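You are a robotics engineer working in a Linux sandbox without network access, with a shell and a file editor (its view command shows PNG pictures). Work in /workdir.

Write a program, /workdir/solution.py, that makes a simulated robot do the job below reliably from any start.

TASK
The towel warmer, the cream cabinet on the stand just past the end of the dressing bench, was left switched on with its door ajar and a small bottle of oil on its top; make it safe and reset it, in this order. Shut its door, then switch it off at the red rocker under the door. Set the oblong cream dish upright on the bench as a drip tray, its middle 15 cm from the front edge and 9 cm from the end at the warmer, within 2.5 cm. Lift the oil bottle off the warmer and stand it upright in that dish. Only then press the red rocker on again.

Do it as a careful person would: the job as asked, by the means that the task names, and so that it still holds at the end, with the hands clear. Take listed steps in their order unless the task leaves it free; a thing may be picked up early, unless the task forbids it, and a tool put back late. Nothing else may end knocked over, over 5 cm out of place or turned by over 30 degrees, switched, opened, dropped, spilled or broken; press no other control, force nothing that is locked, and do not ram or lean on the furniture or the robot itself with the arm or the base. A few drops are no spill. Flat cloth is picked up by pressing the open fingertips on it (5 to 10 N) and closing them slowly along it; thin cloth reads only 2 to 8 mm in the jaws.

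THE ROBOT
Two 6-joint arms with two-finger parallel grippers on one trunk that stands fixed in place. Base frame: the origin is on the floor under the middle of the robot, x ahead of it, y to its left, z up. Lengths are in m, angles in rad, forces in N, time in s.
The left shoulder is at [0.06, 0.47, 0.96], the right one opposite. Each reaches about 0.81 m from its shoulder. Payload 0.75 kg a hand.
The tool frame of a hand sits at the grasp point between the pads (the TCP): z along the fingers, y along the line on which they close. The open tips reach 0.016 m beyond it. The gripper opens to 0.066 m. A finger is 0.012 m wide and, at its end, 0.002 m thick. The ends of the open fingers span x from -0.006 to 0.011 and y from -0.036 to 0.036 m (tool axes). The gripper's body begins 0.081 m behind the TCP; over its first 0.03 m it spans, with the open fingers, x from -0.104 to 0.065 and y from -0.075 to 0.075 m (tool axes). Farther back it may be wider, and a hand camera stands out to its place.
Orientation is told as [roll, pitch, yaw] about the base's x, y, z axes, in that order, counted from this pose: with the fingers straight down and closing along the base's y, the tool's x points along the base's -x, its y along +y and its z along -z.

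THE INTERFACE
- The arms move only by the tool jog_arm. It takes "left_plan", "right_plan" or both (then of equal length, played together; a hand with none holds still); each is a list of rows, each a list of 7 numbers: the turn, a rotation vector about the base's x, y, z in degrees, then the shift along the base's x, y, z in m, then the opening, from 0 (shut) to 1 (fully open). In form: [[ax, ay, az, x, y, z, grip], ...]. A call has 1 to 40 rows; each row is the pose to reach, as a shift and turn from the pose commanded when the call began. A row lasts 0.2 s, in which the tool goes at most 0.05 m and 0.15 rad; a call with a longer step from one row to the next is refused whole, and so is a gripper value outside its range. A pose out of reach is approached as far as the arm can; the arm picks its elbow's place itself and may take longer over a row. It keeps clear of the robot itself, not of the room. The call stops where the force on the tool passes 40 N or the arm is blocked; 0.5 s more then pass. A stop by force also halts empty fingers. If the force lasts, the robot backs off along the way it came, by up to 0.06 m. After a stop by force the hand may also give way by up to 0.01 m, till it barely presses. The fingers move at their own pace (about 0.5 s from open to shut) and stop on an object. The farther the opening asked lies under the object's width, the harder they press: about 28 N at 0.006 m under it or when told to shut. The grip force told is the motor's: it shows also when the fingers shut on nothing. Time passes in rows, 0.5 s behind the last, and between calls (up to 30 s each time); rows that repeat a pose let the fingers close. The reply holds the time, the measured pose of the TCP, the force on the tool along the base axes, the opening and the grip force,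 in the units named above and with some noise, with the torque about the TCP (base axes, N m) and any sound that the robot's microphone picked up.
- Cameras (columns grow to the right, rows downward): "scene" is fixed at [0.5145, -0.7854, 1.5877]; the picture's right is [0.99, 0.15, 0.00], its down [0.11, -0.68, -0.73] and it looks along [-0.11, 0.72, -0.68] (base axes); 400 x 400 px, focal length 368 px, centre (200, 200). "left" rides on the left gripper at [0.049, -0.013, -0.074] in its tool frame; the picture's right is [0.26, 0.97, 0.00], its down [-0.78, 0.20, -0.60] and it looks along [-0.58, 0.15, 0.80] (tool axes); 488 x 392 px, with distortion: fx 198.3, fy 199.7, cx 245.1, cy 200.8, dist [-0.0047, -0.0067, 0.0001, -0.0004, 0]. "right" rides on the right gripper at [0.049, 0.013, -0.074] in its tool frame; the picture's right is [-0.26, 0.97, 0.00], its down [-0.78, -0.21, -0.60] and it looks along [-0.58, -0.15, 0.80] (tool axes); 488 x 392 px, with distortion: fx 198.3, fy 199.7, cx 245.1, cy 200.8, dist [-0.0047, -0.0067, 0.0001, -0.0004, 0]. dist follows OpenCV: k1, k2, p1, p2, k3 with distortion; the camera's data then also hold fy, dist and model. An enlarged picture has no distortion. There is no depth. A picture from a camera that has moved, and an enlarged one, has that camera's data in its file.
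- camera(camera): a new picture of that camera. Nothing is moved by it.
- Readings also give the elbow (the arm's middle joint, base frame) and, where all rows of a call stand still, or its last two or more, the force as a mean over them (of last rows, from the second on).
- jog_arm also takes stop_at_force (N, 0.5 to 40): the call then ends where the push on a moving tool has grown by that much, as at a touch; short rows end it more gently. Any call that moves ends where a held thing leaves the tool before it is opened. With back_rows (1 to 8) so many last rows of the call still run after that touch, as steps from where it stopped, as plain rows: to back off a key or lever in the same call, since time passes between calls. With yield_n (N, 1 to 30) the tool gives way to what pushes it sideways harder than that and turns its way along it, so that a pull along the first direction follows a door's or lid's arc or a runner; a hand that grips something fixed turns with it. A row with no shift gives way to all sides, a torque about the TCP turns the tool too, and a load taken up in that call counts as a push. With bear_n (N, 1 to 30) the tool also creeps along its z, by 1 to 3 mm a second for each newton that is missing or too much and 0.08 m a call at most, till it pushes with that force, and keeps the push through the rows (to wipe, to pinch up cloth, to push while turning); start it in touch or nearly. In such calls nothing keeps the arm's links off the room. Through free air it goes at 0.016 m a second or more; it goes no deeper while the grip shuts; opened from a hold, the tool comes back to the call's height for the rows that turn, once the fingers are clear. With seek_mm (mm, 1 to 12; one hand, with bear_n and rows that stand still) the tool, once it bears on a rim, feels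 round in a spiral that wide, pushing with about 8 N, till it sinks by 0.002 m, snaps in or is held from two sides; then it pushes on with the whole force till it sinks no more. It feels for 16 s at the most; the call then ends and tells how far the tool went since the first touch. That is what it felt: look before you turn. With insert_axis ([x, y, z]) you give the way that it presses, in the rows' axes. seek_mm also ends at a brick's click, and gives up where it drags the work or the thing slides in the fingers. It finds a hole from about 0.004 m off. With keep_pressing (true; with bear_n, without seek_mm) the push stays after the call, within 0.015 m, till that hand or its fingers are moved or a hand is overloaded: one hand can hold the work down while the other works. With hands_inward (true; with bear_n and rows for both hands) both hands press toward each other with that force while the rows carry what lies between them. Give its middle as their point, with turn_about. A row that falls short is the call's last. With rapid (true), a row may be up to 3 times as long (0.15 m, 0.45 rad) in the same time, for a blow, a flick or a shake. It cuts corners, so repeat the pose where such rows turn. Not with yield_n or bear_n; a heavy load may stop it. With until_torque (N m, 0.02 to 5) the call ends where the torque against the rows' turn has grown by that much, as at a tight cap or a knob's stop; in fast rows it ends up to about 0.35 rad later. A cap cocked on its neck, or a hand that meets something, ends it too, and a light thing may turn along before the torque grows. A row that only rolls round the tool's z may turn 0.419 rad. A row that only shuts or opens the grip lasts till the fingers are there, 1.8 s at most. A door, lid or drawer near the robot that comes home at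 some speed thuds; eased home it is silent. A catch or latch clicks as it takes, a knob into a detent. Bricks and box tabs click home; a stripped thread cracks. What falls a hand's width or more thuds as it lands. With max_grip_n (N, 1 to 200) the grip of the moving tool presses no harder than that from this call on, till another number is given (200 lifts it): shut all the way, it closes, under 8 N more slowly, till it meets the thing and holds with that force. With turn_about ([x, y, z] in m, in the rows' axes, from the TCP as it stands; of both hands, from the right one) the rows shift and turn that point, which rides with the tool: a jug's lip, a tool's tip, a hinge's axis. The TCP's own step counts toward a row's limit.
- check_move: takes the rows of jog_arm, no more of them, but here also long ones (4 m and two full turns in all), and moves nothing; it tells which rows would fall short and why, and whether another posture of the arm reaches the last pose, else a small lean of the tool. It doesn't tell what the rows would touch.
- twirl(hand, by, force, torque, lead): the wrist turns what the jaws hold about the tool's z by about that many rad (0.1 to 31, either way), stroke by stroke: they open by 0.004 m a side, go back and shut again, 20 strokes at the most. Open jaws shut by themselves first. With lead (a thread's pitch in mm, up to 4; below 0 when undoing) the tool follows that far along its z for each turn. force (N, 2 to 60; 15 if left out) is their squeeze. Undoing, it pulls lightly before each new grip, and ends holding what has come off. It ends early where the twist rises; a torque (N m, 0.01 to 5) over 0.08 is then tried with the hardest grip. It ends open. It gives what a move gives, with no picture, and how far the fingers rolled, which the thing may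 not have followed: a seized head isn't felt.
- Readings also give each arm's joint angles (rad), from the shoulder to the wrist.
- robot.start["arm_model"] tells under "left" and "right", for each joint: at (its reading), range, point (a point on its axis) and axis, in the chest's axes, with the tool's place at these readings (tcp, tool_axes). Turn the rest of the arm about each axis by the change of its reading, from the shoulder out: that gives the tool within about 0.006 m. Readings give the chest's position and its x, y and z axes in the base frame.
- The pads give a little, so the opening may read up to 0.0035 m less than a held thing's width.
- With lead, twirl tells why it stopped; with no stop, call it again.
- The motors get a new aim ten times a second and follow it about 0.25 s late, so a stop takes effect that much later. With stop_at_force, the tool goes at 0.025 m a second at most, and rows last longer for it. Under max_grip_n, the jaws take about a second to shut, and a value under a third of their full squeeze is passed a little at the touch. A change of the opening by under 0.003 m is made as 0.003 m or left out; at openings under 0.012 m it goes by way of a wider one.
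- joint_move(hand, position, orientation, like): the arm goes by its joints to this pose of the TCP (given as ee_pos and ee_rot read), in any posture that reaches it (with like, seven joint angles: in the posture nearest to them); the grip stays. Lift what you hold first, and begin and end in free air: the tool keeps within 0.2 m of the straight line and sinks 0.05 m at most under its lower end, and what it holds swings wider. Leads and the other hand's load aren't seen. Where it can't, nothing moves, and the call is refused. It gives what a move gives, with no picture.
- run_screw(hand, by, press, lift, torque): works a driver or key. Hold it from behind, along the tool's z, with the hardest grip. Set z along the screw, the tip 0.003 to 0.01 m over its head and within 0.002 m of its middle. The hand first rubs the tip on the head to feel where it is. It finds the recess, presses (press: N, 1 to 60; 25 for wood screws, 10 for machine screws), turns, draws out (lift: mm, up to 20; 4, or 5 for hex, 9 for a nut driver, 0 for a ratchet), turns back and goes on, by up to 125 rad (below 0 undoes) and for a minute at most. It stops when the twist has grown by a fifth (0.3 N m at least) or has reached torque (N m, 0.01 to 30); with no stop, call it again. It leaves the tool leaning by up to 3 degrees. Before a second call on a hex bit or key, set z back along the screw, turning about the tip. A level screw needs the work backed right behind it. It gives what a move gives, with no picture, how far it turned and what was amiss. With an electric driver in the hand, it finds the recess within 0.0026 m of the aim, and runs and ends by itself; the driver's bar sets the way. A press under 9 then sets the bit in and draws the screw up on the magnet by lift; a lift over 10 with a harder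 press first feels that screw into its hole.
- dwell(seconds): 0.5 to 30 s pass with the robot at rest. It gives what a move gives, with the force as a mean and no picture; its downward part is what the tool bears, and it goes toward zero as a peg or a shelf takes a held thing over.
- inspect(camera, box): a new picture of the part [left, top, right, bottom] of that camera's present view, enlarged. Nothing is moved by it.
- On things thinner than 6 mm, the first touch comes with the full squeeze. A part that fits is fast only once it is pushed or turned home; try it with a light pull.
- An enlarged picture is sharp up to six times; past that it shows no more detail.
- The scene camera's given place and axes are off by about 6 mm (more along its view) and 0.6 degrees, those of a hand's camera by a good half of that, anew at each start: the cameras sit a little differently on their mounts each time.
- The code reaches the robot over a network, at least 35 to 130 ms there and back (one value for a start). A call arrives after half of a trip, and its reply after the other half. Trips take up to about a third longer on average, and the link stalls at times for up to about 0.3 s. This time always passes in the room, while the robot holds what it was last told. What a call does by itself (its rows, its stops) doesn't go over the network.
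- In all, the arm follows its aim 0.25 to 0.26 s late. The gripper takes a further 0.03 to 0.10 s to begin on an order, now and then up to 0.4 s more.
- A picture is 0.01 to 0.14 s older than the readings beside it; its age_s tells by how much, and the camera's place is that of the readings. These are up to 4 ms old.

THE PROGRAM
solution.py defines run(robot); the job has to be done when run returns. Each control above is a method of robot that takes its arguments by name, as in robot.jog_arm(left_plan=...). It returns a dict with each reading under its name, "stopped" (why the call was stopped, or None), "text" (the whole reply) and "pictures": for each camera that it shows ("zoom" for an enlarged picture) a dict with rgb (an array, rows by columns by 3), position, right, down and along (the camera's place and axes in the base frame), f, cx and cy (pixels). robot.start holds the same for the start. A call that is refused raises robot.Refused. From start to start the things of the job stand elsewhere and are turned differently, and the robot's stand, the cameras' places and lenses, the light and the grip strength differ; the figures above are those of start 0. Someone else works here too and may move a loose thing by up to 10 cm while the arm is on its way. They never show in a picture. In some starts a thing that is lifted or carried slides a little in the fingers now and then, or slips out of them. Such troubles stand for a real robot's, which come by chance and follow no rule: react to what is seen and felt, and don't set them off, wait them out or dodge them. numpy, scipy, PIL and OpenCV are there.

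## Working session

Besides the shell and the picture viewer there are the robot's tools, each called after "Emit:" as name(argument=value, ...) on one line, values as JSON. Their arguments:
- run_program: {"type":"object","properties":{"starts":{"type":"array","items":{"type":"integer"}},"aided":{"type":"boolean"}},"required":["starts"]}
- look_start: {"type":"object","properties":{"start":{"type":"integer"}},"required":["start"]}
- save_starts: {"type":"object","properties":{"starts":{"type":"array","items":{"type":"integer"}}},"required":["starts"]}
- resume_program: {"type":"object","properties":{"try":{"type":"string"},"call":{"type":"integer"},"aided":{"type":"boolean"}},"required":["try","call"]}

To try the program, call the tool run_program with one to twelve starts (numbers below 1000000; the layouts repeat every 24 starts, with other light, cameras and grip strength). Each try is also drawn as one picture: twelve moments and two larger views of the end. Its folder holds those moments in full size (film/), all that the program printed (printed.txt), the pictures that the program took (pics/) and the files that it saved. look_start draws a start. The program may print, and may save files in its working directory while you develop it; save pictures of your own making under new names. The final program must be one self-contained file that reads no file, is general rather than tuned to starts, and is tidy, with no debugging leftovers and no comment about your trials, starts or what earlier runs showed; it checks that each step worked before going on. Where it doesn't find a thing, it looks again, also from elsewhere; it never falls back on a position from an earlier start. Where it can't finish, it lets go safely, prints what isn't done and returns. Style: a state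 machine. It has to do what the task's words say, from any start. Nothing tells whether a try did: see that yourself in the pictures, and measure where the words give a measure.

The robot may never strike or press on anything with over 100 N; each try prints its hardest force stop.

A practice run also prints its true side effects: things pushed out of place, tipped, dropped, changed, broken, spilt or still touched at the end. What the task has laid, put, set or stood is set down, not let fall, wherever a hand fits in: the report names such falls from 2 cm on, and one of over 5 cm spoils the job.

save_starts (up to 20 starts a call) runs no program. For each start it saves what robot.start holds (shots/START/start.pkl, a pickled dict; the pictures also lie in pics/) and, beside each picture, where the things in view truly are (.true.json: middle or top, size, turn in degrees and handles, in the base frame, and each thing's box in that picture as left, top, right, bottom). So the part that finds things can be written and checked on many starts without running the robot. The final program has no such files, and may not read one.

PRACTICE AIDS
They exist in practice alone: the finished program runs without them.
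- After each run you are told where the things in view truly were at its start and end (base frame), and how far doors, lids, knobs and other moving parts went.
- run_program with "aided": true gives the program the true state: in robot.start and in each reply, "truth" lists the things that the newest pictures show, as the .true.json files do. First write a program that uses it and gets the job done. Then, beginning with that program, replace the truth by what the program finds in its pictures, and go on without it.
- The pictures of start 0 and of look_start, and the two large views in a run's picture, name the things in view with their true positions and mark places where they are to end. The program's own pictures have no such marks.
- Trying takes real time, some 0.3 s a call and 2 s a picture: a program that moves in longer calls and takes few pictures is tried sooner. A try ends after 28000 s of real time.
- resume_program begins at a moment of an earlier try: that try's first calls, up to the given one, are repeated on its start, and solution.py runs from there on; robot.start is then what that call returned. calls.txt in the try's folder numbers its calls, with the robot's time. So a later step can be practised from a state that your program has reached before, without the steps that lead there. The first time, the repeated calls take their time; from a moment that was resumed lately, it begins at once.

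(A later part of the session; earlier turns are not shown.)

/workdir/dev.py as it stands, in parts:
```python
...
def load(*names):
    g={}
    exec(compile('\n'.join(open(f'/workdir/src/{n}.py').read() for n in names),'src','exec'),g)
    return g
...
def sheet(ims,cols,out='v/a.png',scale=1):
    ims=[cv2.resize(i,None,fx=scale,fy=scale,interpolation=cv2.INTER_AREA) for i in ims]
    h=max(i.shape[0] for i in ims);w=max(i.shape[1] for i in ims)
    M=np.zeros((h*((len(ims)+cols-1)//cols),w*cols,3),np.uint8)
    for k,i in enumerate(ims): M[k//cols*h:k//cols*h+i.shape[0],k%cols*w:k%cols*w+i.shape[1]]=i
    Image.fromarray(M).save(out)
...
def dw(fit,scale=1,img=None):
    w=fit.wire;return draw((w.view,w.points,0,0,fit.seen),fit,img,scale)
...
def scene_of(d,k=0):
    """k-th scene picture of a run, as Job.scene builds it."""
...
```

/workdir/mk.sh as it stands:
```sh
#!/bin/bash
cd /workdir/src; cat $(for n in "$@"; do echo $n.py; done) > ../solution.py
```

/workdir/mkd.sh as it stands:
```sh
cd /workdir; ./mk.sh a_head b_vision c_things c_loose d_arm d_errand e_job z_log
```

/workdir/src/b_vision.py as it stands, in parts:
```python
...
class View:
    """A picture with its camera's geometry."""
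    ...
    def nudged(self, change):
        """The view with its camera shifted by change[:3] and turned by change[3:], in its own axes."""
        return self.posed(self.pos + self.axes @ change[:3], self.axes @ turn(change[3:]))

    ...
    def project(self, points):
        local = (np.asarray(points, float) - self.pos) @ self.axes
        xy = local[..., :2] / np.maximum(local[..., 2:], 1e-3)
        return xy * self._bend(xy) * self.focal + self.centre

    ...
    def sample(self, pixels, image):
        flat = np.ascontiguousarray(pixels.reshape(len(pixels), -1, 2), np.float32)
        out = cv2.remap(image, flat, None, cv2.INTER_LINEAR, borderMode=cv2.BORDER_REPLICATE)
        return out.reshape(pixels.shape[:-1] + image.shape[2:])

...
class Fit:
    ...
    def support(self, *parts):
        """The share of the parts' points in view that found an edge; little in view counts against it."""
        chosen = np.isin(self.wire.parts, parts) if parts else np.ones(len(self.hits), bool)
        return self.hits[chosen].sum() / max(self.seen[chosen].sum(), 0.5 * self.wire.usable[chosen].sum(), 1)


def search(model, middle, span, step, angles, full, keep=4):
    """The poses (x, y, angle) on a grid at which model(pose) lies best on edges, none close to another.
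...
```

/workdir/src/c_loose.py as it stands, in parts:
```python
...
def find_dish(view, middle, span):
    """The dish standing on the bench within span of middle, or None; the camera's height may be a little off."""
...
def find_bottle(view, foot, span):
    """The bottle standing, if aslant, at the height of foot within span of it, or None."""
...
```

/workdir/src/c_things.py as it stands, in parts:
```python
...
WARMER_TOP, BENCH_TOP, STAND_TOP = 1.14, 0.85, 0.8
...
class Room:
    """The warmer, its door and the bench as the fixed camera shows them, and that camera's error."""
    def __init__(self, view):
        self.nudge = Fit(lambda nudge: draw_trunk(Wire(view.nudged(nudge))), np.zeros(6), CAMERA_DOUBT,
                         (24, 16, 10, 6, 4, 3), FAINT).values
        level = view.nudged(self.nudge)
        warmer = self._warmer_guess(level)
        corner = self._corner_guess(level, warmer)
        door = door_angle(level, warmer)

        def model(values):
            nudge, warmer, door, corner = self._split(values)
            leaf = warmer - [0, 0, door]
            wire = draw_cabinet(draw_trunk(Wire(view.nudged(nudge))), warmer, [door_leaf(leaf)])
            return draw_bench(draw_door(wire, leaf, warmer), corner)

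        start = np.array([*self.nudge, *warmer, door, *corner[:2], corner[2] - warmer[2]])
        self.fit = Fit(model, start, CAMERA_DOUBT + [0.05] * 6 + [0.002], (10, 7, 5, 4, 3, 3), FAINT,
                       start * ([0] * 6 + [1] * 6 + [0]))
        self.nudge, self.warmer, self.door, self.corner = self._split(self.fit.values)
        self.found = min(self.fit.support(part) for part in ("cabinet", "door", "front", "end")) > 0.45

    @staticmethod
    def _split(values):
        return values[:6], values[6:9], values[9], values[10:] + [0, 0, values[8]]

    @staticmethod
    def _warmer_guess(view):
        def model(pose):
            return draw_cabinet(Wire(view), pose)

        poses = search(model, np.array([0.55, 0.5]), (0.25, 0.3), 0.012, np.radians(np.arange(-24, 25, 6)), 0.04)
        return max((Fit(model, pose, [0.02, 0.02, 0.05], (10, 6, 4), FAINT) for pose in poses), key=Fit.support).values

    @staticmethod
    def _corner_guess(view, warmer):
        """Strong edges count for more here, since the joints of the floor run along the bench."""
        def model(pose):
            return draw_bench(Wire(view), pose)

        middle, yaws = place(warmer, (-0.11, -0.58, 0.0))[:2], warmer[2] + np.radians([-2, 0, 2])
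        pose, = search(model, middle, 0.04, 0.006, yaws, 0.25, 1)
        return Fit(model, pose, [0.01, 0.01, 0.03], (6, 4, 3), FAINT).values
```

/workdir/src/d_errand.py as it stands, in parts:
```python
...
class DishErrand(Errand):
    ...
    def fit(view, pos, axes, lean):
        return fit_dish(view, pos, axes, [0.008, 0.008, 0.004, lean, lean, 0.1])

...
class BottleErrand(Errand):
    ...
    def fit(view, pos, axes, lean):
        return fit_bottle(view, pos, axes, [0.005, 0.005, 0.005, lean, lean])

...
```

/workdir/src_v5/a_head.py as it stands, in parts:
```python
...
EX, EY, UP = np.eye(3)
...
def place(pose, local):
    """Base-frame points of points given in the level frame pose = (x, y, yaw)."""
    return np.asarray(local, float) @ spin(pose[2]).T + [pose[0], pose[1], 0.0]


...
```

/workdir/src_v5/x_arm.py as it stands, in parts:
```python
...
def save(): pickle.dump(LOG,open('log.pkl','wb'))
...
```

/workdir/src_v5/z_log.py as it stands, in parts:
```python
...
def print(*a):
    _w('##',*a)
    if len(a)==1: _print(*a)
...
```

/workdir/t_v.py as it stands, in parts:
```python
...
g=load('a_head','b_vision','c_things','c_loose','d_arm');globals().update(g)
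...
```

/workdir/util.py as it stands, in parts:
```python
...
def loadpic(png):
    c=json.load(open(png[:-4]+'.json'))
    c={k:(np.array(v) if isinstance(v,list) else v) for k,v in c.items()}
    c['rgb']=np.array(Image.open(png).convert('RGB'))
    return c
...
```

Emit:
run_program(starts=[66,69,75,76,77,78,79,80,81,82,83,84], aided=true)

```text
start 66: the program ran to its end; ended at 277 s after 232 calls; force stops 0; side effects: none; picture: runs/027_start66/film.png
truly, at the start (base frame, m): towel warmer door middle [0.438, 0.343, 0.999], turned to 25.0 degrees (shut 0.0, open 110.0); soap dish middle [0.564, -0.249, 0.862], turned 180.0 degrees; dressing bench top top [0.79, -0.81, 0.85], turned -180.0 degrees; oil dropper bottle middle [0.58, 0.24, 1.18], turned 180.0 degrees; lid middle [0.58, 0.24, 1.214], turned -180.0 degrees
truly, at the end (base frame, m): towel warmer door middle [0.527, 0.329, 0.999], turned to 0.0 degrees (shut 0.0, open 110.0); towel warmer switch middle [0.528, 0.18, 0.834], turned to 7.0 degrees (shut -7.0, open 7.0); soap dish middle [0.548, -0.135, 0.862], turned -179.0 degrees; oil dropper bottle middle [0.548, -0.136, 0.899], turned 140.0 degrees
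truly, parts that move: towel warmer door turns from 0 (shut) to 110 (open) degrees: 25 at the start, 0 to 25 on the way, 0 at the end; towel warmer switch turns from -7 (shut) to 7 (open) degrees: 7 at the start, -7 to 7 on the way, 7 at the end; bench top left drawer slides from 0 (shut) to 430 (open) mm: 0 at the start, 0 to 0 on the way, 0 at the end
done

start 69: the program ran to its end; ended at 274 s after 230 calls; force stops 0; side effects: none; picture: runs/027_start69/film.png
truly, at the start (base frame, m): towel warmer door middle [0.538, 0.343, 0.999], turned to 25.0 degrees (shut 0.0, open 110.0); soap dish middle [0.57, -0.28, 0.862], turned 180.0 degrees; dressing bench top top [0.89, -0.81, 0.85], turned -180.0 degrees; oil dropper bottle middle [0.68, 0.24, 1.18], turned 180.0 degrees; lid middle [0.68, 0.24, 1.214], turned -180.0 degrees
truly, at the end (base frame, m): towel warmer door middle [0.627, 0.329, 0.999], turned to 0.0 degrees (shut 0.0, open 110.0); towel warmer switch middle [0.628, 0.18, 0.834], turned to 7.0 degrees (shut -7.0, open 7.0); soap dish middle [0.65, -0.136, 0.862], turned 179.0 degrees; oil dropper bottle middle [0.651, -0.138, 0.899], turned 142.0 degrees
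truly, parts that move: towel warmer door turns from 0 (shut) to 110 (open) degrees: 25 at the start, 0 to 25 on the way, 0 at the end; towel warmer switch turns from -7 (shut) to 7 (open) degrees: 7 at the start, -7 to 7 on the way, 7 at the end; bench top left drawer slides from 0 (shut) to 430 (open) mm: 0 at the start, 0 to 0 on the way, 0 at the end
done

start 75: the program ran to its end; ended at 276 s after 238 calls; force stops 0; side effects: none; picture: runs/027_start75/film.png
truly, at the start (base frame, m): towel warmer door middle [0.388, 0.293, 0.999], turned to 25.0 degrees (shut 0.0, open 110.0); soap dish middle [0.417, -0.188, 0.862], turned 180.0 degrees; oil dropper bottle middle [0.53, 0.19, 1.18], turned 180.0 degrees; lid middle [0.53, 0.19, 1.214], turned -180.0 degrees
truly, at the end (base frame, m): towel warmer door middle [0.477, 0.279, 0.999], turned to 0.0 degrees (shut 0.0, open 110.0); towel warmer switch middle [0.478, 0.13, 0.834], turned to 7.0 degrees (shut -7.0, open 7.0); soap dish middle [0.504, -0.182, 0.862], turned 180.0 degrees; oil dropper bottle middle [0.504, -0.183, 0.899], turned 137.0 degrees
truly, parts that move: towel warmer door turns from 0 (shut) to 110 (open) degrees: 25 at the start, 0 to 25 on the way, 0 at the end; towel warmer switch turns from -7 (shut) to 7 (open) degrees: 7 at the start, -7 to 7 on the way, 7 at the end; bench top left drawer slides from 0 (shut) to 430 (open) mm: 0 at the start, 0 to 0 on the way, 0 at the end
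done

start 76: the program ran to its end; ended at 266 s after 235 calls; force stops 0; side effects: none; picture: runs/027_start76/film.png
truly, at the start (base frame, m): towel warmer door middle [0.438, 0.443, 0.999], turned to 25.0 degrees (shut 0.0, open 110.0); soap dish middle [0.482, -0.242, 0.862], turned 180.0 degrees; dressing bench top top [0.79, -0.71, 0.85], turned -180.0 degrees; oil dropper bottle middle [0.58, 0.34, 1.18], turned 180.0 degrees; lid middle [0.58, 0.34, 1.214], turned -180.0 degrees
truly, at the end (base frame, m): towel warmer door middle [0.527, 0.429, 0.999], turned to 0.0 degrees (shut 0.0, open 110.0); towel warmer switch middle [0.528, 0.28, 0.834], turned to 7.0 degrees (shut -7.0, open 7.0); soap dish middle [0.557, -0.038, 0.862], turned -180.0 degrees; oil dropper bottle middle [0.555, -0.038, 0.899], turned 137.0 degrees
truly, parts that move: towel warmer door turns from 0 (shut) to 110 (open) degrees: 25 at the start, 0 to 25 on the way, 0 at the end; towel warmer switch turns from -7 (shut) to 7 (open) degrees: 7 at the start, -7 to 7 on the way, 7 at the end; bench top left drawer slides from 0 (shut) to 430 (open) mm: 0 at the start, 0 to 0 on the way, 0 at the end
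done

start 77: the program ran to its end; ended at 276 s after 234 calls; force stops 0; side effects: none; picture: runs/027_start77/film.png
truly, at the start (base frame, m): towel warmer door middle [0.438, 0.443, 0.999], turned to 25.0 degrees (shut 0.0, open 110.0); soap dish middle [0.602, -0.167, 0.862], turned 180.0 degrees; dressing bench top top [0.79, -0.71, 0.85], turned -180.0 degrees; oil dropper bottle middle [0.58, 0.34, 1.18], turned 180.0 degrees; lid middle [0.58, 0.34, 1.214], turned -180.0 degrees
truly, at the end (base frame, m): towel warmer door middle [0.527, 0.429, 0.999], turned to 0.0 degrees (shut 0.0, open 110.0); towel warmer switch middle [0.528, 0.28, 0.834], turned to 7.0 degrees (shut -7.0, open 7.0); soap dish middle [0.557, -0.033, 0.862], turned -180.0 degrees; oil dropper bottle middle [0.556, -0.032, 0.899], turned 138.0 degrees
truly, parts that move: towel warmer door turns from 0 (shut) to 110 (open) degrees: 25 at the start, 0 to 25 on the way, 0 at the end; towel warmer switch turns from -7 (shut) to 7 (open) degrees: 7 at the start, -7 to 7 on the way, 7 at the end; bench top left drawer slides from 0 (shut) to 430 (open) mm: 0 at the start, 0 to 0 on the way, 0 at the end
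done

start 78: the program ran to its end; ended at 273 s after 237 calls; force stops 0; side effects: none; picture: runs/027_start78/film.png
truly, at the start (base frame, m): towel warmer door middle [0.538, 0.343, 0.999], turned to 25.0 degrees (shut 0.0, open 110.0); soap dish middle [0.558, -0.358, 0.862], turned 180.0 degrees; dressing bench top top [0.89, -0.81, 0.85], turned -180.0 degrees; oil dropper bottle middle [0.68, 0.24, 1.18], turned 180.0 degrees; lid middle [0.68, 0.24, 1.214], turned -180.0 degrees
truly, at the end (base frame, m): towel warmer door middle [0.627, 0.329, 0.999], turned to 0.0 degrees (shut 0.0, open 110.0); towel warmer switch middle [0.628, 0.18, 0.834], turned to 7.0 degrees (shut -7.0, open 7.0); soap dish middle [0.606, -0.136, 0.862], turned -178.0 degrees; oil dropper bottle middle [0.607, -0.136, 0.899], turned 146.0 degrees
truly, parts that move: towel warmer door turns from 0 (shut) to 110 (open) degrees: 25 at the start, 0 to 25 on the way, 0 at the end; towel warmer switch turns from -7 (shut) to 7 (open) degrees: 7 at the start, -7 to 7 on the way, 7 at the end; bench top left drawer slides from 0 (shut) to 430 (open) mm: 0 at the start, 0 to 0 on the way, 0 at the end
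done

start 79: the program ran to its end; ended at 324 s after 276 calls; force stops 0; side effects: none; picture: runs/027_start79/film.png
truly, at the start (base frame, m): towel warmer door middle [0.438, 0.443, 0.999], turned to 25.0 degrees (shut 0.0, open 110.0); soap dish middle [0.622, -0.184, 0.862], turned 180.0 degrees; dressing bench top top [0.79, -0.71, 0.85], turned -180.0 degrees; oil dropper bottle middle [0.58, 0.34, 1.18], turned 180.0 degrees; lid middle [0.58, 0.34, 1.214], turned -180.0 degrees
truly, at the end (base frame, m): towel warmer door middle [0.527, 0.429, 0.999], turned to 0.0 degrees (shut 0.0, open 110.0); towel warmer switch middle [0.528, 0.28, 0.834], turned to 7.0 degrees (shut -7.0, open 7.0); soap dish middle [0.553, -0.033, 0.862], turned -179.0 degrees; oil dropper bottle middle [0.554, -0.033, 0.899], turned 131.0 degrees
truly, parts that move: towel warmer door turns from 0 (shut) to 110 (open) degrees: 25 at the start, 0 to 25 on the way, 0 at the end; towel warmer switch turns from -7 (shut) to 7 (open) degrees: 7 at the start, -7 to 7 on the way, 7 at the end; bench top left drawer slides from 0 (shut) to 430 (open) mm: 0 at the start, 0 to 0 on the way, 0 at the end
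done

start 80: the program ran to its end; ended at 267 s after 231 calls; force stops 0; side effects: none; picture: runs/027_start80/film.png
truly, at the start (base frame, m): towel warmer door middle [0.488, 0.393, 0.999], turned to 25.0 degrees (shut 0.0, open 110.0); soap dish middle [0.559, -0.288, 0.862], turned 180.0 degrees; dressing bench top top [0.84, -0.76, 0.85], turned -180.0 degrees; oil dropper bottle middle [0.63, 0.29, 1.18], turned 180.0 degrees; lid middle [0.63, 0.29, 1.214], turned -180.0 degrees
truly, at the end (base frame, m): towel warmer door middle [0.577, 0.379, 0.999], turned to 0.0 degrees (shut 0.0, open 110.0); towel warmer switch middle [0.578, 0.23, 0.834], turned to 7.0 degrees (shut -7.0, open 7.0); soap dish middle [0.602, -0.082, 0.862], turned -180.0 degrees; oil dropper bottle middle [0.601, -0.082, 0.899], turned 132.0 degrees
truly, parts that move: towel warmer door turns from 0 (shut) to 110 (open) degrees: 25 at the start, 0 to 25 on the way, 0 at the end; towel warmer switch turns from -7 (shut) to 7 (open) degrees: 7 at the start, -7 to 7 on the way, 7 at the end; bench top left drawer slides from 0 (shut) to 430 (open) mm: 0 at the start, 0 to 0 on the way, 0 at the end
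done

start 81: the program ran to its end; ended at 285 s after 233 calls; force stops 0; side effects: none; picture: runs/027_start81/film.png
truly, at the start (base frame, m): towel warmer door middle [0.538, 0.293, 0.999], turned to 25.0 degrees (shut 0.0, open 110.0); soap dish middle [0.545, -0.335, 0.862], turned -180.0 degrees; dressing bench top top [0.89, -0.86, 0.85], turned -180.0 degrees; oil dropper bottle middle [0.68, 0.19, 1.18], turned 180.0 degrees
truly, at the end (base frame, m): towel warmer door middle [0.627, 0.279, 0.999], turned to 0.0 degrees (shut 0.0, open 110.0); towel warmer switch middle [0.628, 0.13, 0.834], turned to 7.0 degrees (shut -7.0, open 7.0); soap dish middle [0.651, -0.182, 0.862], turned -180.0 degrees; oil dropper bottle middle [0.65, -0.183, 0.899], turned 138.0 degrees
truly, parts that move: towel warmer door turns from 0 (shut) to 110 (open) degrees: 25 at the start, 0 to 25 on the way, 0 at the end; towel warmer switch turns from -7 (shut) to 7 (open) degrees: 7 at the start, -7 to 7 on the way, 7 at the end; bench top left drawer slides from 0 (shut) to 430 (open) mm: 0 at the start, 0 to 0 on the way, 0 at the end
done

start 82: the program ran to its end; ended at 267 s after 233 calls; force stops 0; side effects: none; picture: runs/027_start82/film.png
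truly, at the start (base frame, m): towel warmer door middle [0.388, 0.293, 0.999], turned to 25.0 degrees (shut 0.0, open 110.0); soap dish middle [0.412, -0.208, 0.862], turned 180.0 degrees; oil dropper bottle middle [0.53, 0.19, 1.18], turned 180.0 degrees; lid middle [0.53, 0.19, 1.214], turned -180.0 degrees; rubber duck middle [0.633, -0.51, 0.888], turned -140.0 degrees
truly, at the end (base frame, m): towel warmer door middle [0.477, 0.279, 0.999], turned to 0.0 degrees (shut 0.0, open 110.0); towel warmer switch middle [0.478, 0.13, 0.834], turned to 7.0 degrees (shut -7.0, open 7.0); soap dish middle [0.506, -0.182, 0.862], turned 180.0 degrees; oil dropper bottle middle [0.504, -0.182, 0.899], turned 139.0 degrees
truly, parts that move: towel warmer door turns from 0 (shut) to 110 (open) degrees: 25 at the start, 0 to 25 on the way, 0 at the end; towel warmer switch turns from -7 (shut) to 7 (open) degrees: 7 at the start, -7 to 7 on the way, 7 at the end; bench top left drawer slides from 0 (shut) to 430 (open) mm: 0 at the start, 0 to 0 on the way, 0 at the end
done

start 83: the program ran to its end; ended at 293 s after 236 calls; force stops 0; side effects: none; picture: runs/027_start83/film.png
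truly, at the start (base frame, m): towel warmer door middle [0.438, 0.443, 0.999], turned to 25.0 degrees (shut 0.0, open 110.0); soap dish middle [0.619, -0.302, 0.862], turned 180.0 degrees; dressing bench top top [0.79, -0.71, 0.85], turned -180.0 degrees; oil dropper bottle middle [0.58, 0.34, 1.18], turned 180.0 degrees; lid middle [0.58, 0.34, 1.214], turned -180.0 degrees
truly, at the end (base frame, m): towel warmer door middle [0.527, 0.429, 0.999], turned to 0.0 degrees (shut 0.0, open 110.0); towel warmer switch middle [0.528, 0.28, 0.834], turned to 7.0 degrees (shut -7.0, open 7.0); soap dish middle [0.552, -0.035, 0.862], turned -180.0 degrees; oil dropper bottle middle [0.55, -0.036, 0.899], turned 135.0 degrees
truly, parts that move: towel warmer door turns from 0 (shut) to 110 (open) degrees: 25 at the start, 0 to 25 on the way, 0 at the end; towel warmer switch turns from -7 (shut) to 7 (open) degrees: 7 at the start, -7 to 7 on the way, 7 at the end; bench top left drawer slides from 0 (shut) to 430 (open) mm: 0 at the start, 0 to 0 on the way, 0 at the end
done

start 84: the program ran to its end; ended at 277 s after 230 calls; force stops 0; side effects: none; picture: runs/027_start84/film.png
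truly, at the start (base frame, m): towel warmer door middle [0.538, 0.343, 0.999], turned to 25.0 degrees (shut 0.0, open 110.0); soap dish middle [0.618, -0.234, 0.862], turned 180.0 degrees; dressing bench top top [0.89, -0.81, 0.85], turned -180.0 degrees; oil dropper bottle middle [0.68, 0.24, 1.18], turned 180.0 degrees; lid middle [0.68, 0.24, 1.214], turned -180.0 degrees
truly, at the end (base frame, m): towel warmer door middle [0.627, 0.329, 0.999], turned to 0.0 degrees (shut 0.0, open 110.0); towel warmer switch middle [0.628, 0.18, 0.834], turned to 7.0 degrees (shut -7.0, open 7.0); soap dish middle [0.653, -0.137, 0.862], turned 179.0 degrees; oil dropper bottle middle [0.653, -0.138, 0.899], turned 143.0 degrees
truly, parts that move: towel warmer door turns from 0 (shut) to 110 (open) degrees: 25 at the start, 0 to 25 on the way, 0 at the end; towel warmer switch turns from -7 (shut) to 7 (open) degrees: 7 at the start, -7 to 7 on the way, 7 at the end; bench top left drawer slides from 0 (shut) to 430 (open) mm: 0 at the start, 0 to 0 on the way, 0 at the end
done
```

```bash
cd /workdir && grep "## stock" runs/027_start78/log.txt | cut -c1-120; cat > t_78.py <<'EOF'
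from t_v import *
v=View(scene_of('runs/027_start78',0));r=Room(v);print(r.warmer,r.corner,[r.fit.support(p) for p in('cabinet','door','front','end')],r.nudge)
sheet([v.rgb,dw(r.fit)],2)
EOF
python t_78.py
```

```text
## stock [ 0.5575 -0.3505  0.8471] [-0.0488 -0.2198 -0.0029] 0.9485294117647058 [0.6801 0.2515 1.1326] 1.0 0.04438840887
## stock [ 0.6049 -0.1314  0.8492] [-0.0015 -0.0008 -0.0008] 0.9117647058823529 [0.6801 0.2515 1.1326] 1.0 0.04488723733
## stock [ 0.6049 -0.1304  0.848 ] [-0.0014  0.0003 -0.002 ] 0.9264705882352942 [0.5537 0.0153 0.7991] 1.0 0.02874025257
## stock [ 0.6052 -0.13    0.8481] [-0.0011  0.0006 -0.0019] 0.7794117647058824 [ 0.6036 -0.1309  0.8588] 0.914893617021
[0.6076 0.5316 0.0003] [ 0.4563 -0.0407  0.0003] [np.float64(0.6888888888888889), np.float64(0.96), np.float64(0.7333333333333333), np.float64(0.9)] [ 0.0027 -0.0002  0.0115 -0.0026  0.0006 -0.0017]
```

View /workdir/v/a.png

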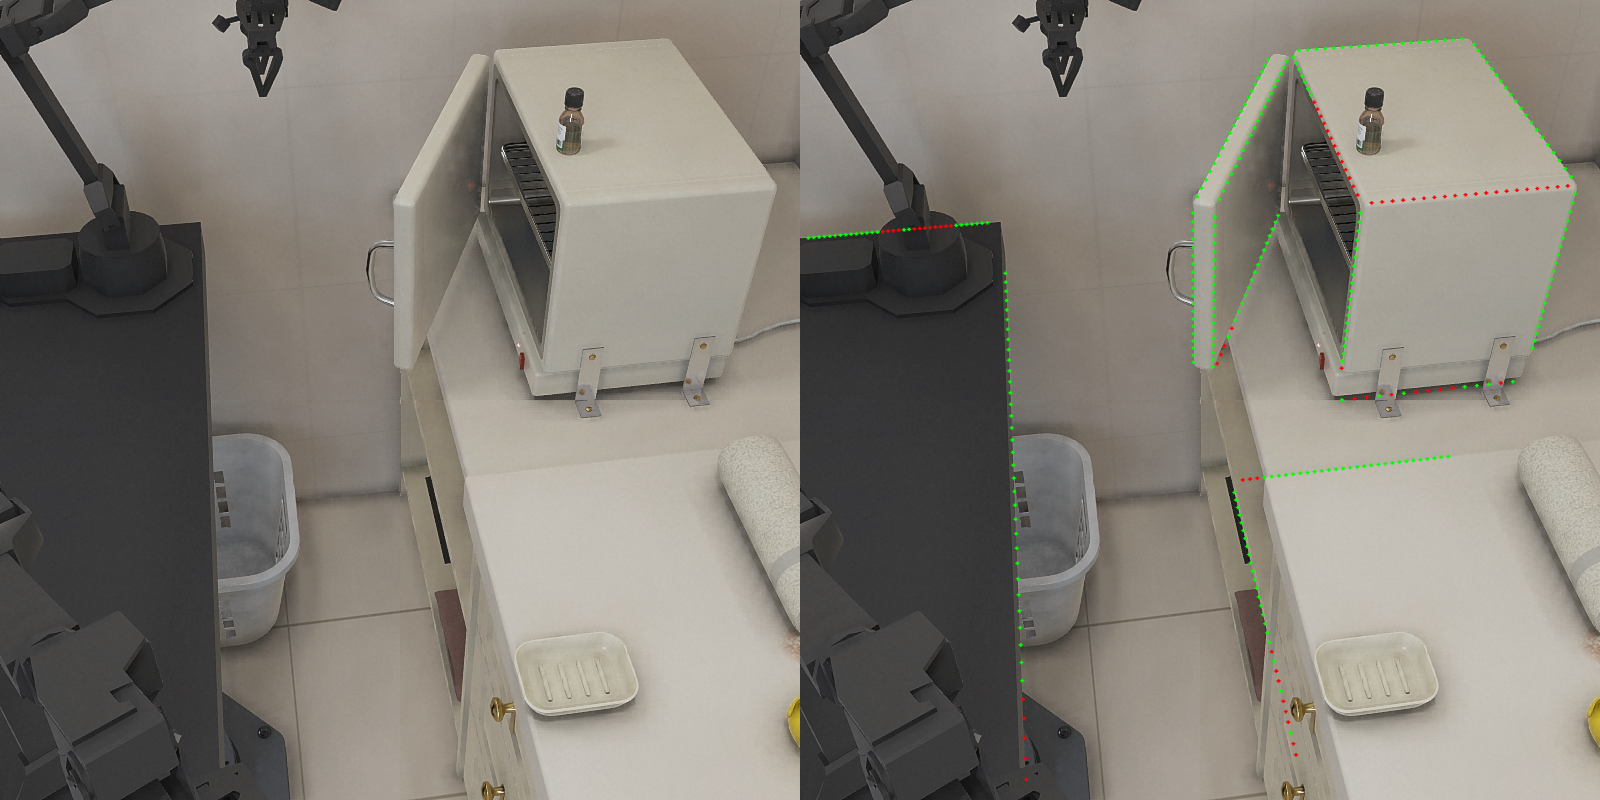

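```bash
cd /workdir && cat > t_rooms.py <<'EOF'
from t_v import *
import re,sys
ds={d.split('start')[1]:d for d in sorted(glob.glob('runs/01[89]_*')+glob.glob('runs/02*_*'))}
ds=list(ds.items())[int(sys.argv[1])::2];out={}
for s,d in ds:
    try: r=Room(View(scene_of(d,0)))
    except Exception as e: continue
    txt=open(d+'/log.txt').read();b=np.array(eval(re.search(r'truth bottle (\[.*?\])',txt)[1]))
    out[int(s)]=dict(d=d,nudge=r.nudge,warmer=r.warmer,corner=r.corner,tw=b[:2]+[-0.0675,0.298],tc=b[:2]+[-0.18,-0.282])
pickle.dump(out,open(f'/tmp/rooms{sys.argv[1]}.pkl','wb'))
EOF
(python t_rooms.py 0 &); python t_rooms.py 1; sleep 8
cat > t_prof.py <<'EOF'
from t_v import *
R={**pickle.load(open('/tmp/rooms0.pkl','rb')),**pickle.load(open('/tmp/rooms1.pkl','rb'))}
offs=np.arange(-0.06,0.0601,0.001);A=[];B=[]
for s,r in sorted(R.items(),key=lambda k:k[0]%24):
    v=View(scene_of(r['d'],0)).nudged(r['nudge']);c=np.array([*r['tc'],0.])
    for L,(along,out) in zip((A,B),((-EY*0.3,-EX),(EX*0.2,EY))):
        P=place(c,np.linspace(.15,1,40)[:,None,None]*along+offs[None,:,None]*out+BENCH_TOP*UP)
        t=v.sample(v.project(P),v.tones);L.append(np.median(t-np.median(t[:,10:30],axis=1,keepdims=True),0))
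im=[]
for L in(A,B):
    L=np.array(L);g=np.clip(160+600*L[...,0],0,255).astype(np.uint8);g=cv2.resize(g,None,fx=5,fy=10,interpolation=cv2.INTER_NEAREST);g=np.dstack([g]*3);g[::10,302]=(255,0,0)
    for k,s in enumerate(sorted(R,key=lambda k:k%24)): cv2.putText(g,str(s),(0,k*10+9),0,.33,(0,0,255))
    im.append(g)
sheet(im,2)
EOF
python t_prof.py
```

```text
(no output)
```

View /workdir/v/a.png

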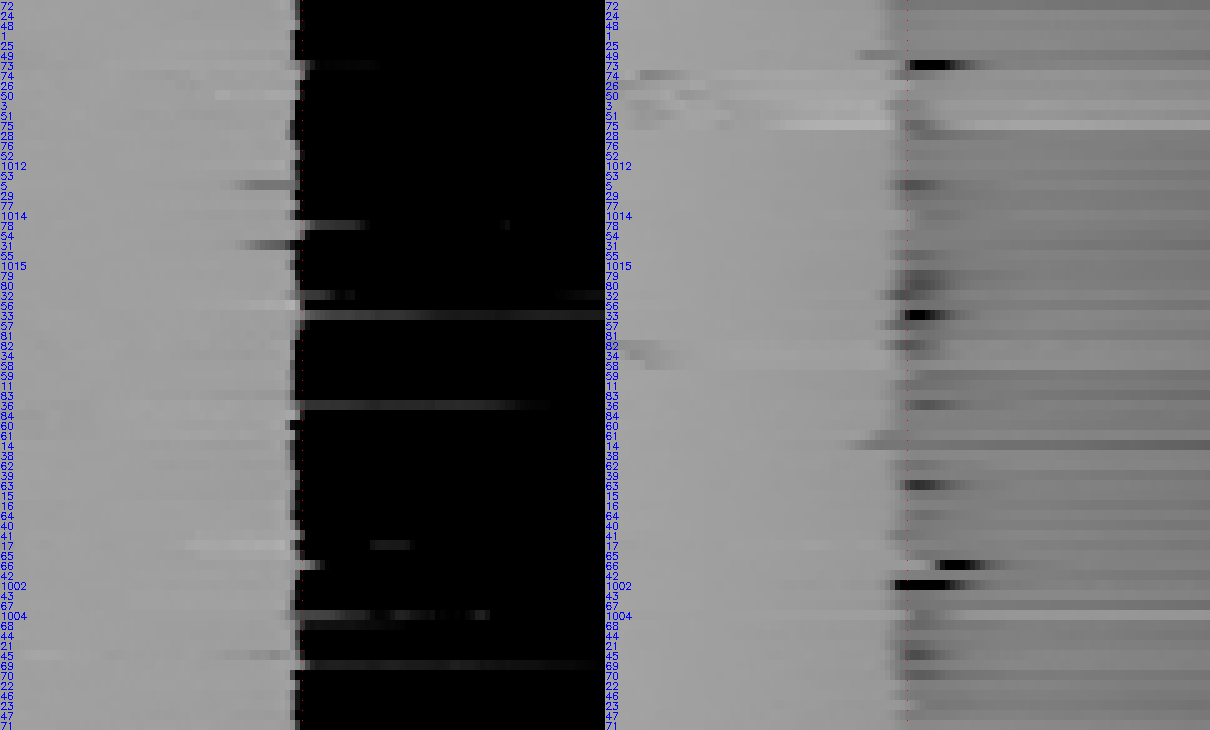

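```bash
cd /workdir && python - <<'EOF'
s=open('src/c_things.py').read()
a=s.index('    @staticmethod\n    def _corner_guess')
s=s[:a]+'''    @staticmethod
    def _corner_guess(view, warmer):
        """Going outward, the bench ends where its plain top first turns darker; stronger edges may lie beyond."""
        inner, steps = np.array([-0.11, -0.58, BENCH_TOP]), np.arange(-0.045, 0.045, 0.001)
        for outward, along in ((-EX, -0.3 * EY), (EY, 0.2 * EX)):
            grid = inner + np.linspace(0.15, 1, 40)[:, None, None] * along + steps[:, None] * outward
            level = view.sample(view.project(place(warmer, grid)), view.tones)[..., 0]
            drop = np.median(level[:, :-6] - level[:, 6:], 0)
            inner = inner + steps[3 + np.argmax(drop >= min(drop.max(), 0.12))] * outward
        return np.array([*place(warmer, inner)[:2], warmer[2]])


'''
s=s.replace('inner','corner')
s=s.replace('*corner[:2], corner[2] - warmer[2]])','*corner, 0.0])').replace('return np.array([*place(warmer, corner)[:2], warmer[2]])','return place(warmer, corner)[:2]')
open('src/c_things.py','w').write(s)
EOF
cat > t_rooms2.py <<'EOF'
from t_v import *
import sys
R=pickle.load(open(f'/tmp/rooms{sys.argv[1]}.pkl','rb'));E=[]
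for s,o in R.items():
    v=View(scene_of(o['d'],0));r=Room(v)
    g0=Room._corner_guess(v.nudged(r.nudge),r.warmer)
    E.append([s,*(place(r.corner,(0.15,-0.09,0))[:2]-o['tc']-[0.15,-0.09])*1e3,*(g0-r.corner[:2])*1e3,*(r.warmer[:2]-o['tw'])*1e3,100*min(r.fit.support(p) for p in('cabinet','door','front','end'))])
np.save(f'/tmp/E{sys.argv[1]}.npy',E)
EOF
(python t_rooms2.py 0 &); python t_rooms2.py 1; sleep 8; python -c "
import numpy as np;np.set_printoptions(precision=0,suppress=True,linewidth=200)
E=np.vstack([np.load('/tmp/E0.npy'),np.load('/tmp/E1.npy')]);print(len(E));print(np.percentile(E,[0,5,50,95,100],axis=0));print(E[np.argsort(-np.hypot(E[:,1],E[:,2]))[:7]]);print(E[np.argsort(E[:,-1])[:5]])"
```

```text
73
[[   1.   -3.   -8.    2.   -5.  -13.   -9.   55.]
 [  13.   -1.   -4.    3.   -3.   -3.   -7.   60.]
 [  53.   -0.   -1.    4.   -1.    0.   -0.   79.]
 [1003.    1.    2.    5.   -0.    2.    3.   94.]
 [1015.    2.    7.    5.   -0.    3.    3.   98.]]
[[ 14.   0.  -8.   5.  -2.   1.  -9.  90.]
 [ 49.   0.  -8.   4.  -2.   1.  -9.  61.]
 [ 66.  -3.   7.   4.  -4. -13.  -7.  55.]
 [ 61.   0.  -6.   4.  -1.   3.  -4.  71.]
 [  1.   0.  -4.   4.  -2.   1.  -3.  77.]
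 [  3.   0.  -4.   4.  -1.   3.  -2.  79.]
 [ 24.  -1.  -3.   4.  -0.   1.  -1.  78.]]
[[  66.   -3.    7.    4.   -4.  -13.   -7.   55.]
 [  71.   -0.   -0.    4.   -2.   -5.   -1.   57.]
 [  32.    1.   -2.    2.   -2.    1.   -2.   59.]
 [  34.   -0.   -0.    4.   -2.    3.   -8.   59.]
 [1004.    2.    1.    2.   -1.   -0.   -3.   61.]]
```

```bash
cd /workdir && cat > t_shots.py <<'EOF'
from t_v import *
import sys
def up(p):
    return {**p,'rgb':cv2.resize(p['rgb'],None,fx=2,fy=2,interpolation=cv2.INTER_CUBIC),'f':2*p['f'],'cx':2*p['cx'],'cy':2*p['cy']}
if __name__=='__main__':
  E=[]
  for d in sorted(glob.glob('shots/*'))[int(sys.argv[1])::2]:
    p=loadpic(d+'/pics/000_scene.png');T={}
    for c in('scene','left','right'):
        t=json.load(open(d+f'/pics/000_{c}.true.json'));t=t if isinstance(t,list) else t.get('things',t.get('truth'))
        T.update({x['name']:x for x in t})
    v=View(up(p));r=Room(v);v=v.nudged(r.nudge)
    if 'oil dropper bottle' not in T or 'soap dish' not in T: print(d,'no truth');continue
    b=np.array(T['oil dropper bottle']['centre']);ds=np.array(T['soap dish']['centre'])
    D=find_dish(v,place(r.corner,(0.17,-0.25,0.0)),(0.17,0.25));B=find_bottle(v,place(r.warmer,(0.155,-0.205,WARMER_TOP)),(0.16,0.21))
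    E.append([int(d[6:]),*(place(r.corner,(0.15,-0.09,0))-b-[-0.03,-0.372,0])[:2]*1e3,*(r.warmer[:2]-b[:2]-[-0.0675,0.298])*1e3,np.degrees(r.door),100*min(r.fit.support(p) for p in('cabinet','door','front','end')),
      -1 if D is None else np.linalg.norm((D.pos-ds)[:2])*1e3,-1 if B is None else np.linalg.norm((B.pos-b)[:2])*1e3])
  np.save(f'/tmp/E{sys.argv[1]}.npy',E)
EOF
(python t_shots.py 0 &); python t_shots.py 1; sleep 15; python -c "
import numpy as np;np.set_printoptions(precision=0,suppress=True,linewidth=200)
E=np.vstack([np.load('/tmp/E0.npy'),np.load('/tmp/E1.npy')]);print(len(E));print(np.percentile(E,[0,5,50,95,100],axis=0));print(E[np.argsort(-np.hypot(E[:,1],E[:,2]))[:5]]);print(E[np.argsort(E[:,6])[:6]]);print(E[(E[:,7:]<0).any(1)|(E[:,7:]>20).any(1)])"
```

```text
80
[[   0.   -2.  -12.   -6.  -18.    0.   28.   -1.   -1.]
 [   4.   -1.   -6.   -3.   -9.   25.   61.    1.   -1.]
 [ 520.    0.   -1.    1.   -1.   25.   81.    3.    4.]
 [1035.    2.    2.    4.    3.   25.   96.    8.   14.]
 [1039.  320.    8.  275.    4.   27.   98.   10.   20.]]
[[  27.  320.   -3.  275.   -6.    0.   28.   -1.   -1.]
 [  10.   16.   -4.   -1.   -3.   25.   47.    2.    2.]
 [1038.    1.  -12.    1.  -14.   25.   80.   10.   12.]
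 [1006.    1.  -10.    2.  -12.   25.   71.    8.    7.]
 [1021.   -1.    8.   -6.   -2.   25.   68.   10.   11.]]
[[ 27. 320.  -3. 275.  -6.   0.  28.  -1.  -1.]
 [ 10.  16.  -4.  -1.  -3.  25.  47.   2.   2.]
 [ 34.  -1.  -3.   2. -18.  27.  51.   1.   2.]
 [ 18.   1.  -3.  -1.  -2.  24.  54.   4.   5.]
 [ 37.   0.   2.  -6. -11.  25.  62.  -1.   2.]
 [ 19.   0.  -0.   0.   0.  25.  66.   1.   3.]]
[[   0.   -1.    3.   -4.    2.   25.   86.    7.   -1.]
 [1027.    1.   -3.    0.   -2.   25.   93.    2.   -1.]
 [1037.    0.    1.    1.    3.   25.   90.    4.   -1.]
 [  14.    1.   -6.    3.   -4.   25.   85.    4.   -1.]
 [   2.   -0.   -6.    3.   -6.   25.   80.    4.   -1.]
 [  23.    0.    2.    1.    3.   25.   80.    5.   -1.]
 [  27.  320.   -3.  275.   -6.    0.   28.   -1.   -1.]
 [  29.    1.   -1.    3.    1.   25.   79.    2.   -1.]
 [   4.   -0.   -2.    1.   -1.   25.   85.    3.   -1.]
 [1008.    0.    1.    1.    1.   25.   90.    4.   -1.]
 [1010.   -1.   -1.    0.   -0.   25.   84.    5.   -1.]
 [1012.   -0.   -0.   -3.    2.   24.   75.   10.   -1.]
 [1016.   -0.    3.    0.    4.   25.   79.    6.   20.]
 [1024.   -0.   -3.    1.   -3.   25.   79.    3.   -1.]
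 [  28.    1.   -0.    3.    2.   25.   87.    2.   -1.]
 [  31.   -0.   -0.    1.    1.   25.   90.   -1.   -1.]
 [  37.    0.    2.   -6.  -11.   25.   62.   -1.    2.]
 [   7.    1.   -0.    4.   -0.   25.   83.    6.   -1.]]
```

```bash
cd /workdir && ./mkd.sh; python -c "import ast;ast.parse(open('/workdir/solution.py').read())"; cat > judge.py <<'EOF'
import sys,glob,re,numpy as np
for d in sorted(glob.glob(f'runs/{sys.argv[1]}_*')):
    t=open(d+'/log.txt').read()
    B=re.findall(r'truth bottle (\[.*?\]) (\d+)',t);D=re.findall(r'truth p dish (\[.*?\]) (\d+)',t)
    b0,b,dd=np.array(eval(B[0][0])),np.array(eval(B[-1][0])),np.array(eval(D[-1][0]))
    st=' '.join(x[:2]+x.split('_')[-1][:1] for x in re.findall(r'===== (\w+)',t) if x not in('survey','take_stock','look_over','withdraw'))
    print(d.split('start')[1],'dish',np.round((dd-b0-[-0.03,-0.372,0])[:2]*1e3),'bottle',np.round((b-dd)*1e3),B[-1][1],st,re.findall(r'## ([a-z ]+:.*)',t),'KEPT'*('KEPT' in t))
EOF
python judge.py 027
```

```text
66 dish [-2. -3.] bottle [ 0. -1. 37.] 0 shd swo sed feb stb swo [] 
69 dish [-0. -4.] bottle [ 1. -2. 37.] 0 shd swo sed feb stb swo [] 
75 dish [4. 0.] bottle [ 0. -1. 37.] 0 shd swo sed feb stb swo [] 
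76 dish [ 7. -6.] bottle [-2.  0. 37.] 0 shd swo sed feb stb swo [] 
77 dish [ 7. -1.] bottle [-1.  1. 37.] 0 shd swo sed feb stb swo [] 
78 dish [-44.  -4.] bottle [ 1.  0. 37.] 0 shd swo sed feb stb swo [] 
79 dish [ 3. -1.] bottle [ 1.  0. 37.] 0 shd swo sed feb stb stb swo [] 
80 dish [2. 0.] bottle [-1.  0. 37.] 0 shd swo sed feb stb swo [] 
81 dish [1. 0.] bottle [-1. -1. 37.] 0 shd swo sed feb stb swo [] 
82 dish [6. 0.] bottle [-2.  0. 37.] 0 shd swo sed feb stb swo [] 
83 dish [ 2. -3.] bottle [-2. -1. 37.] 1 shd swo sed feb stb swo [] 
84 dish [ 3. -5.] bottle [ 0. -1. 37.] 0 shd swo sed feb stb swo [] 
```

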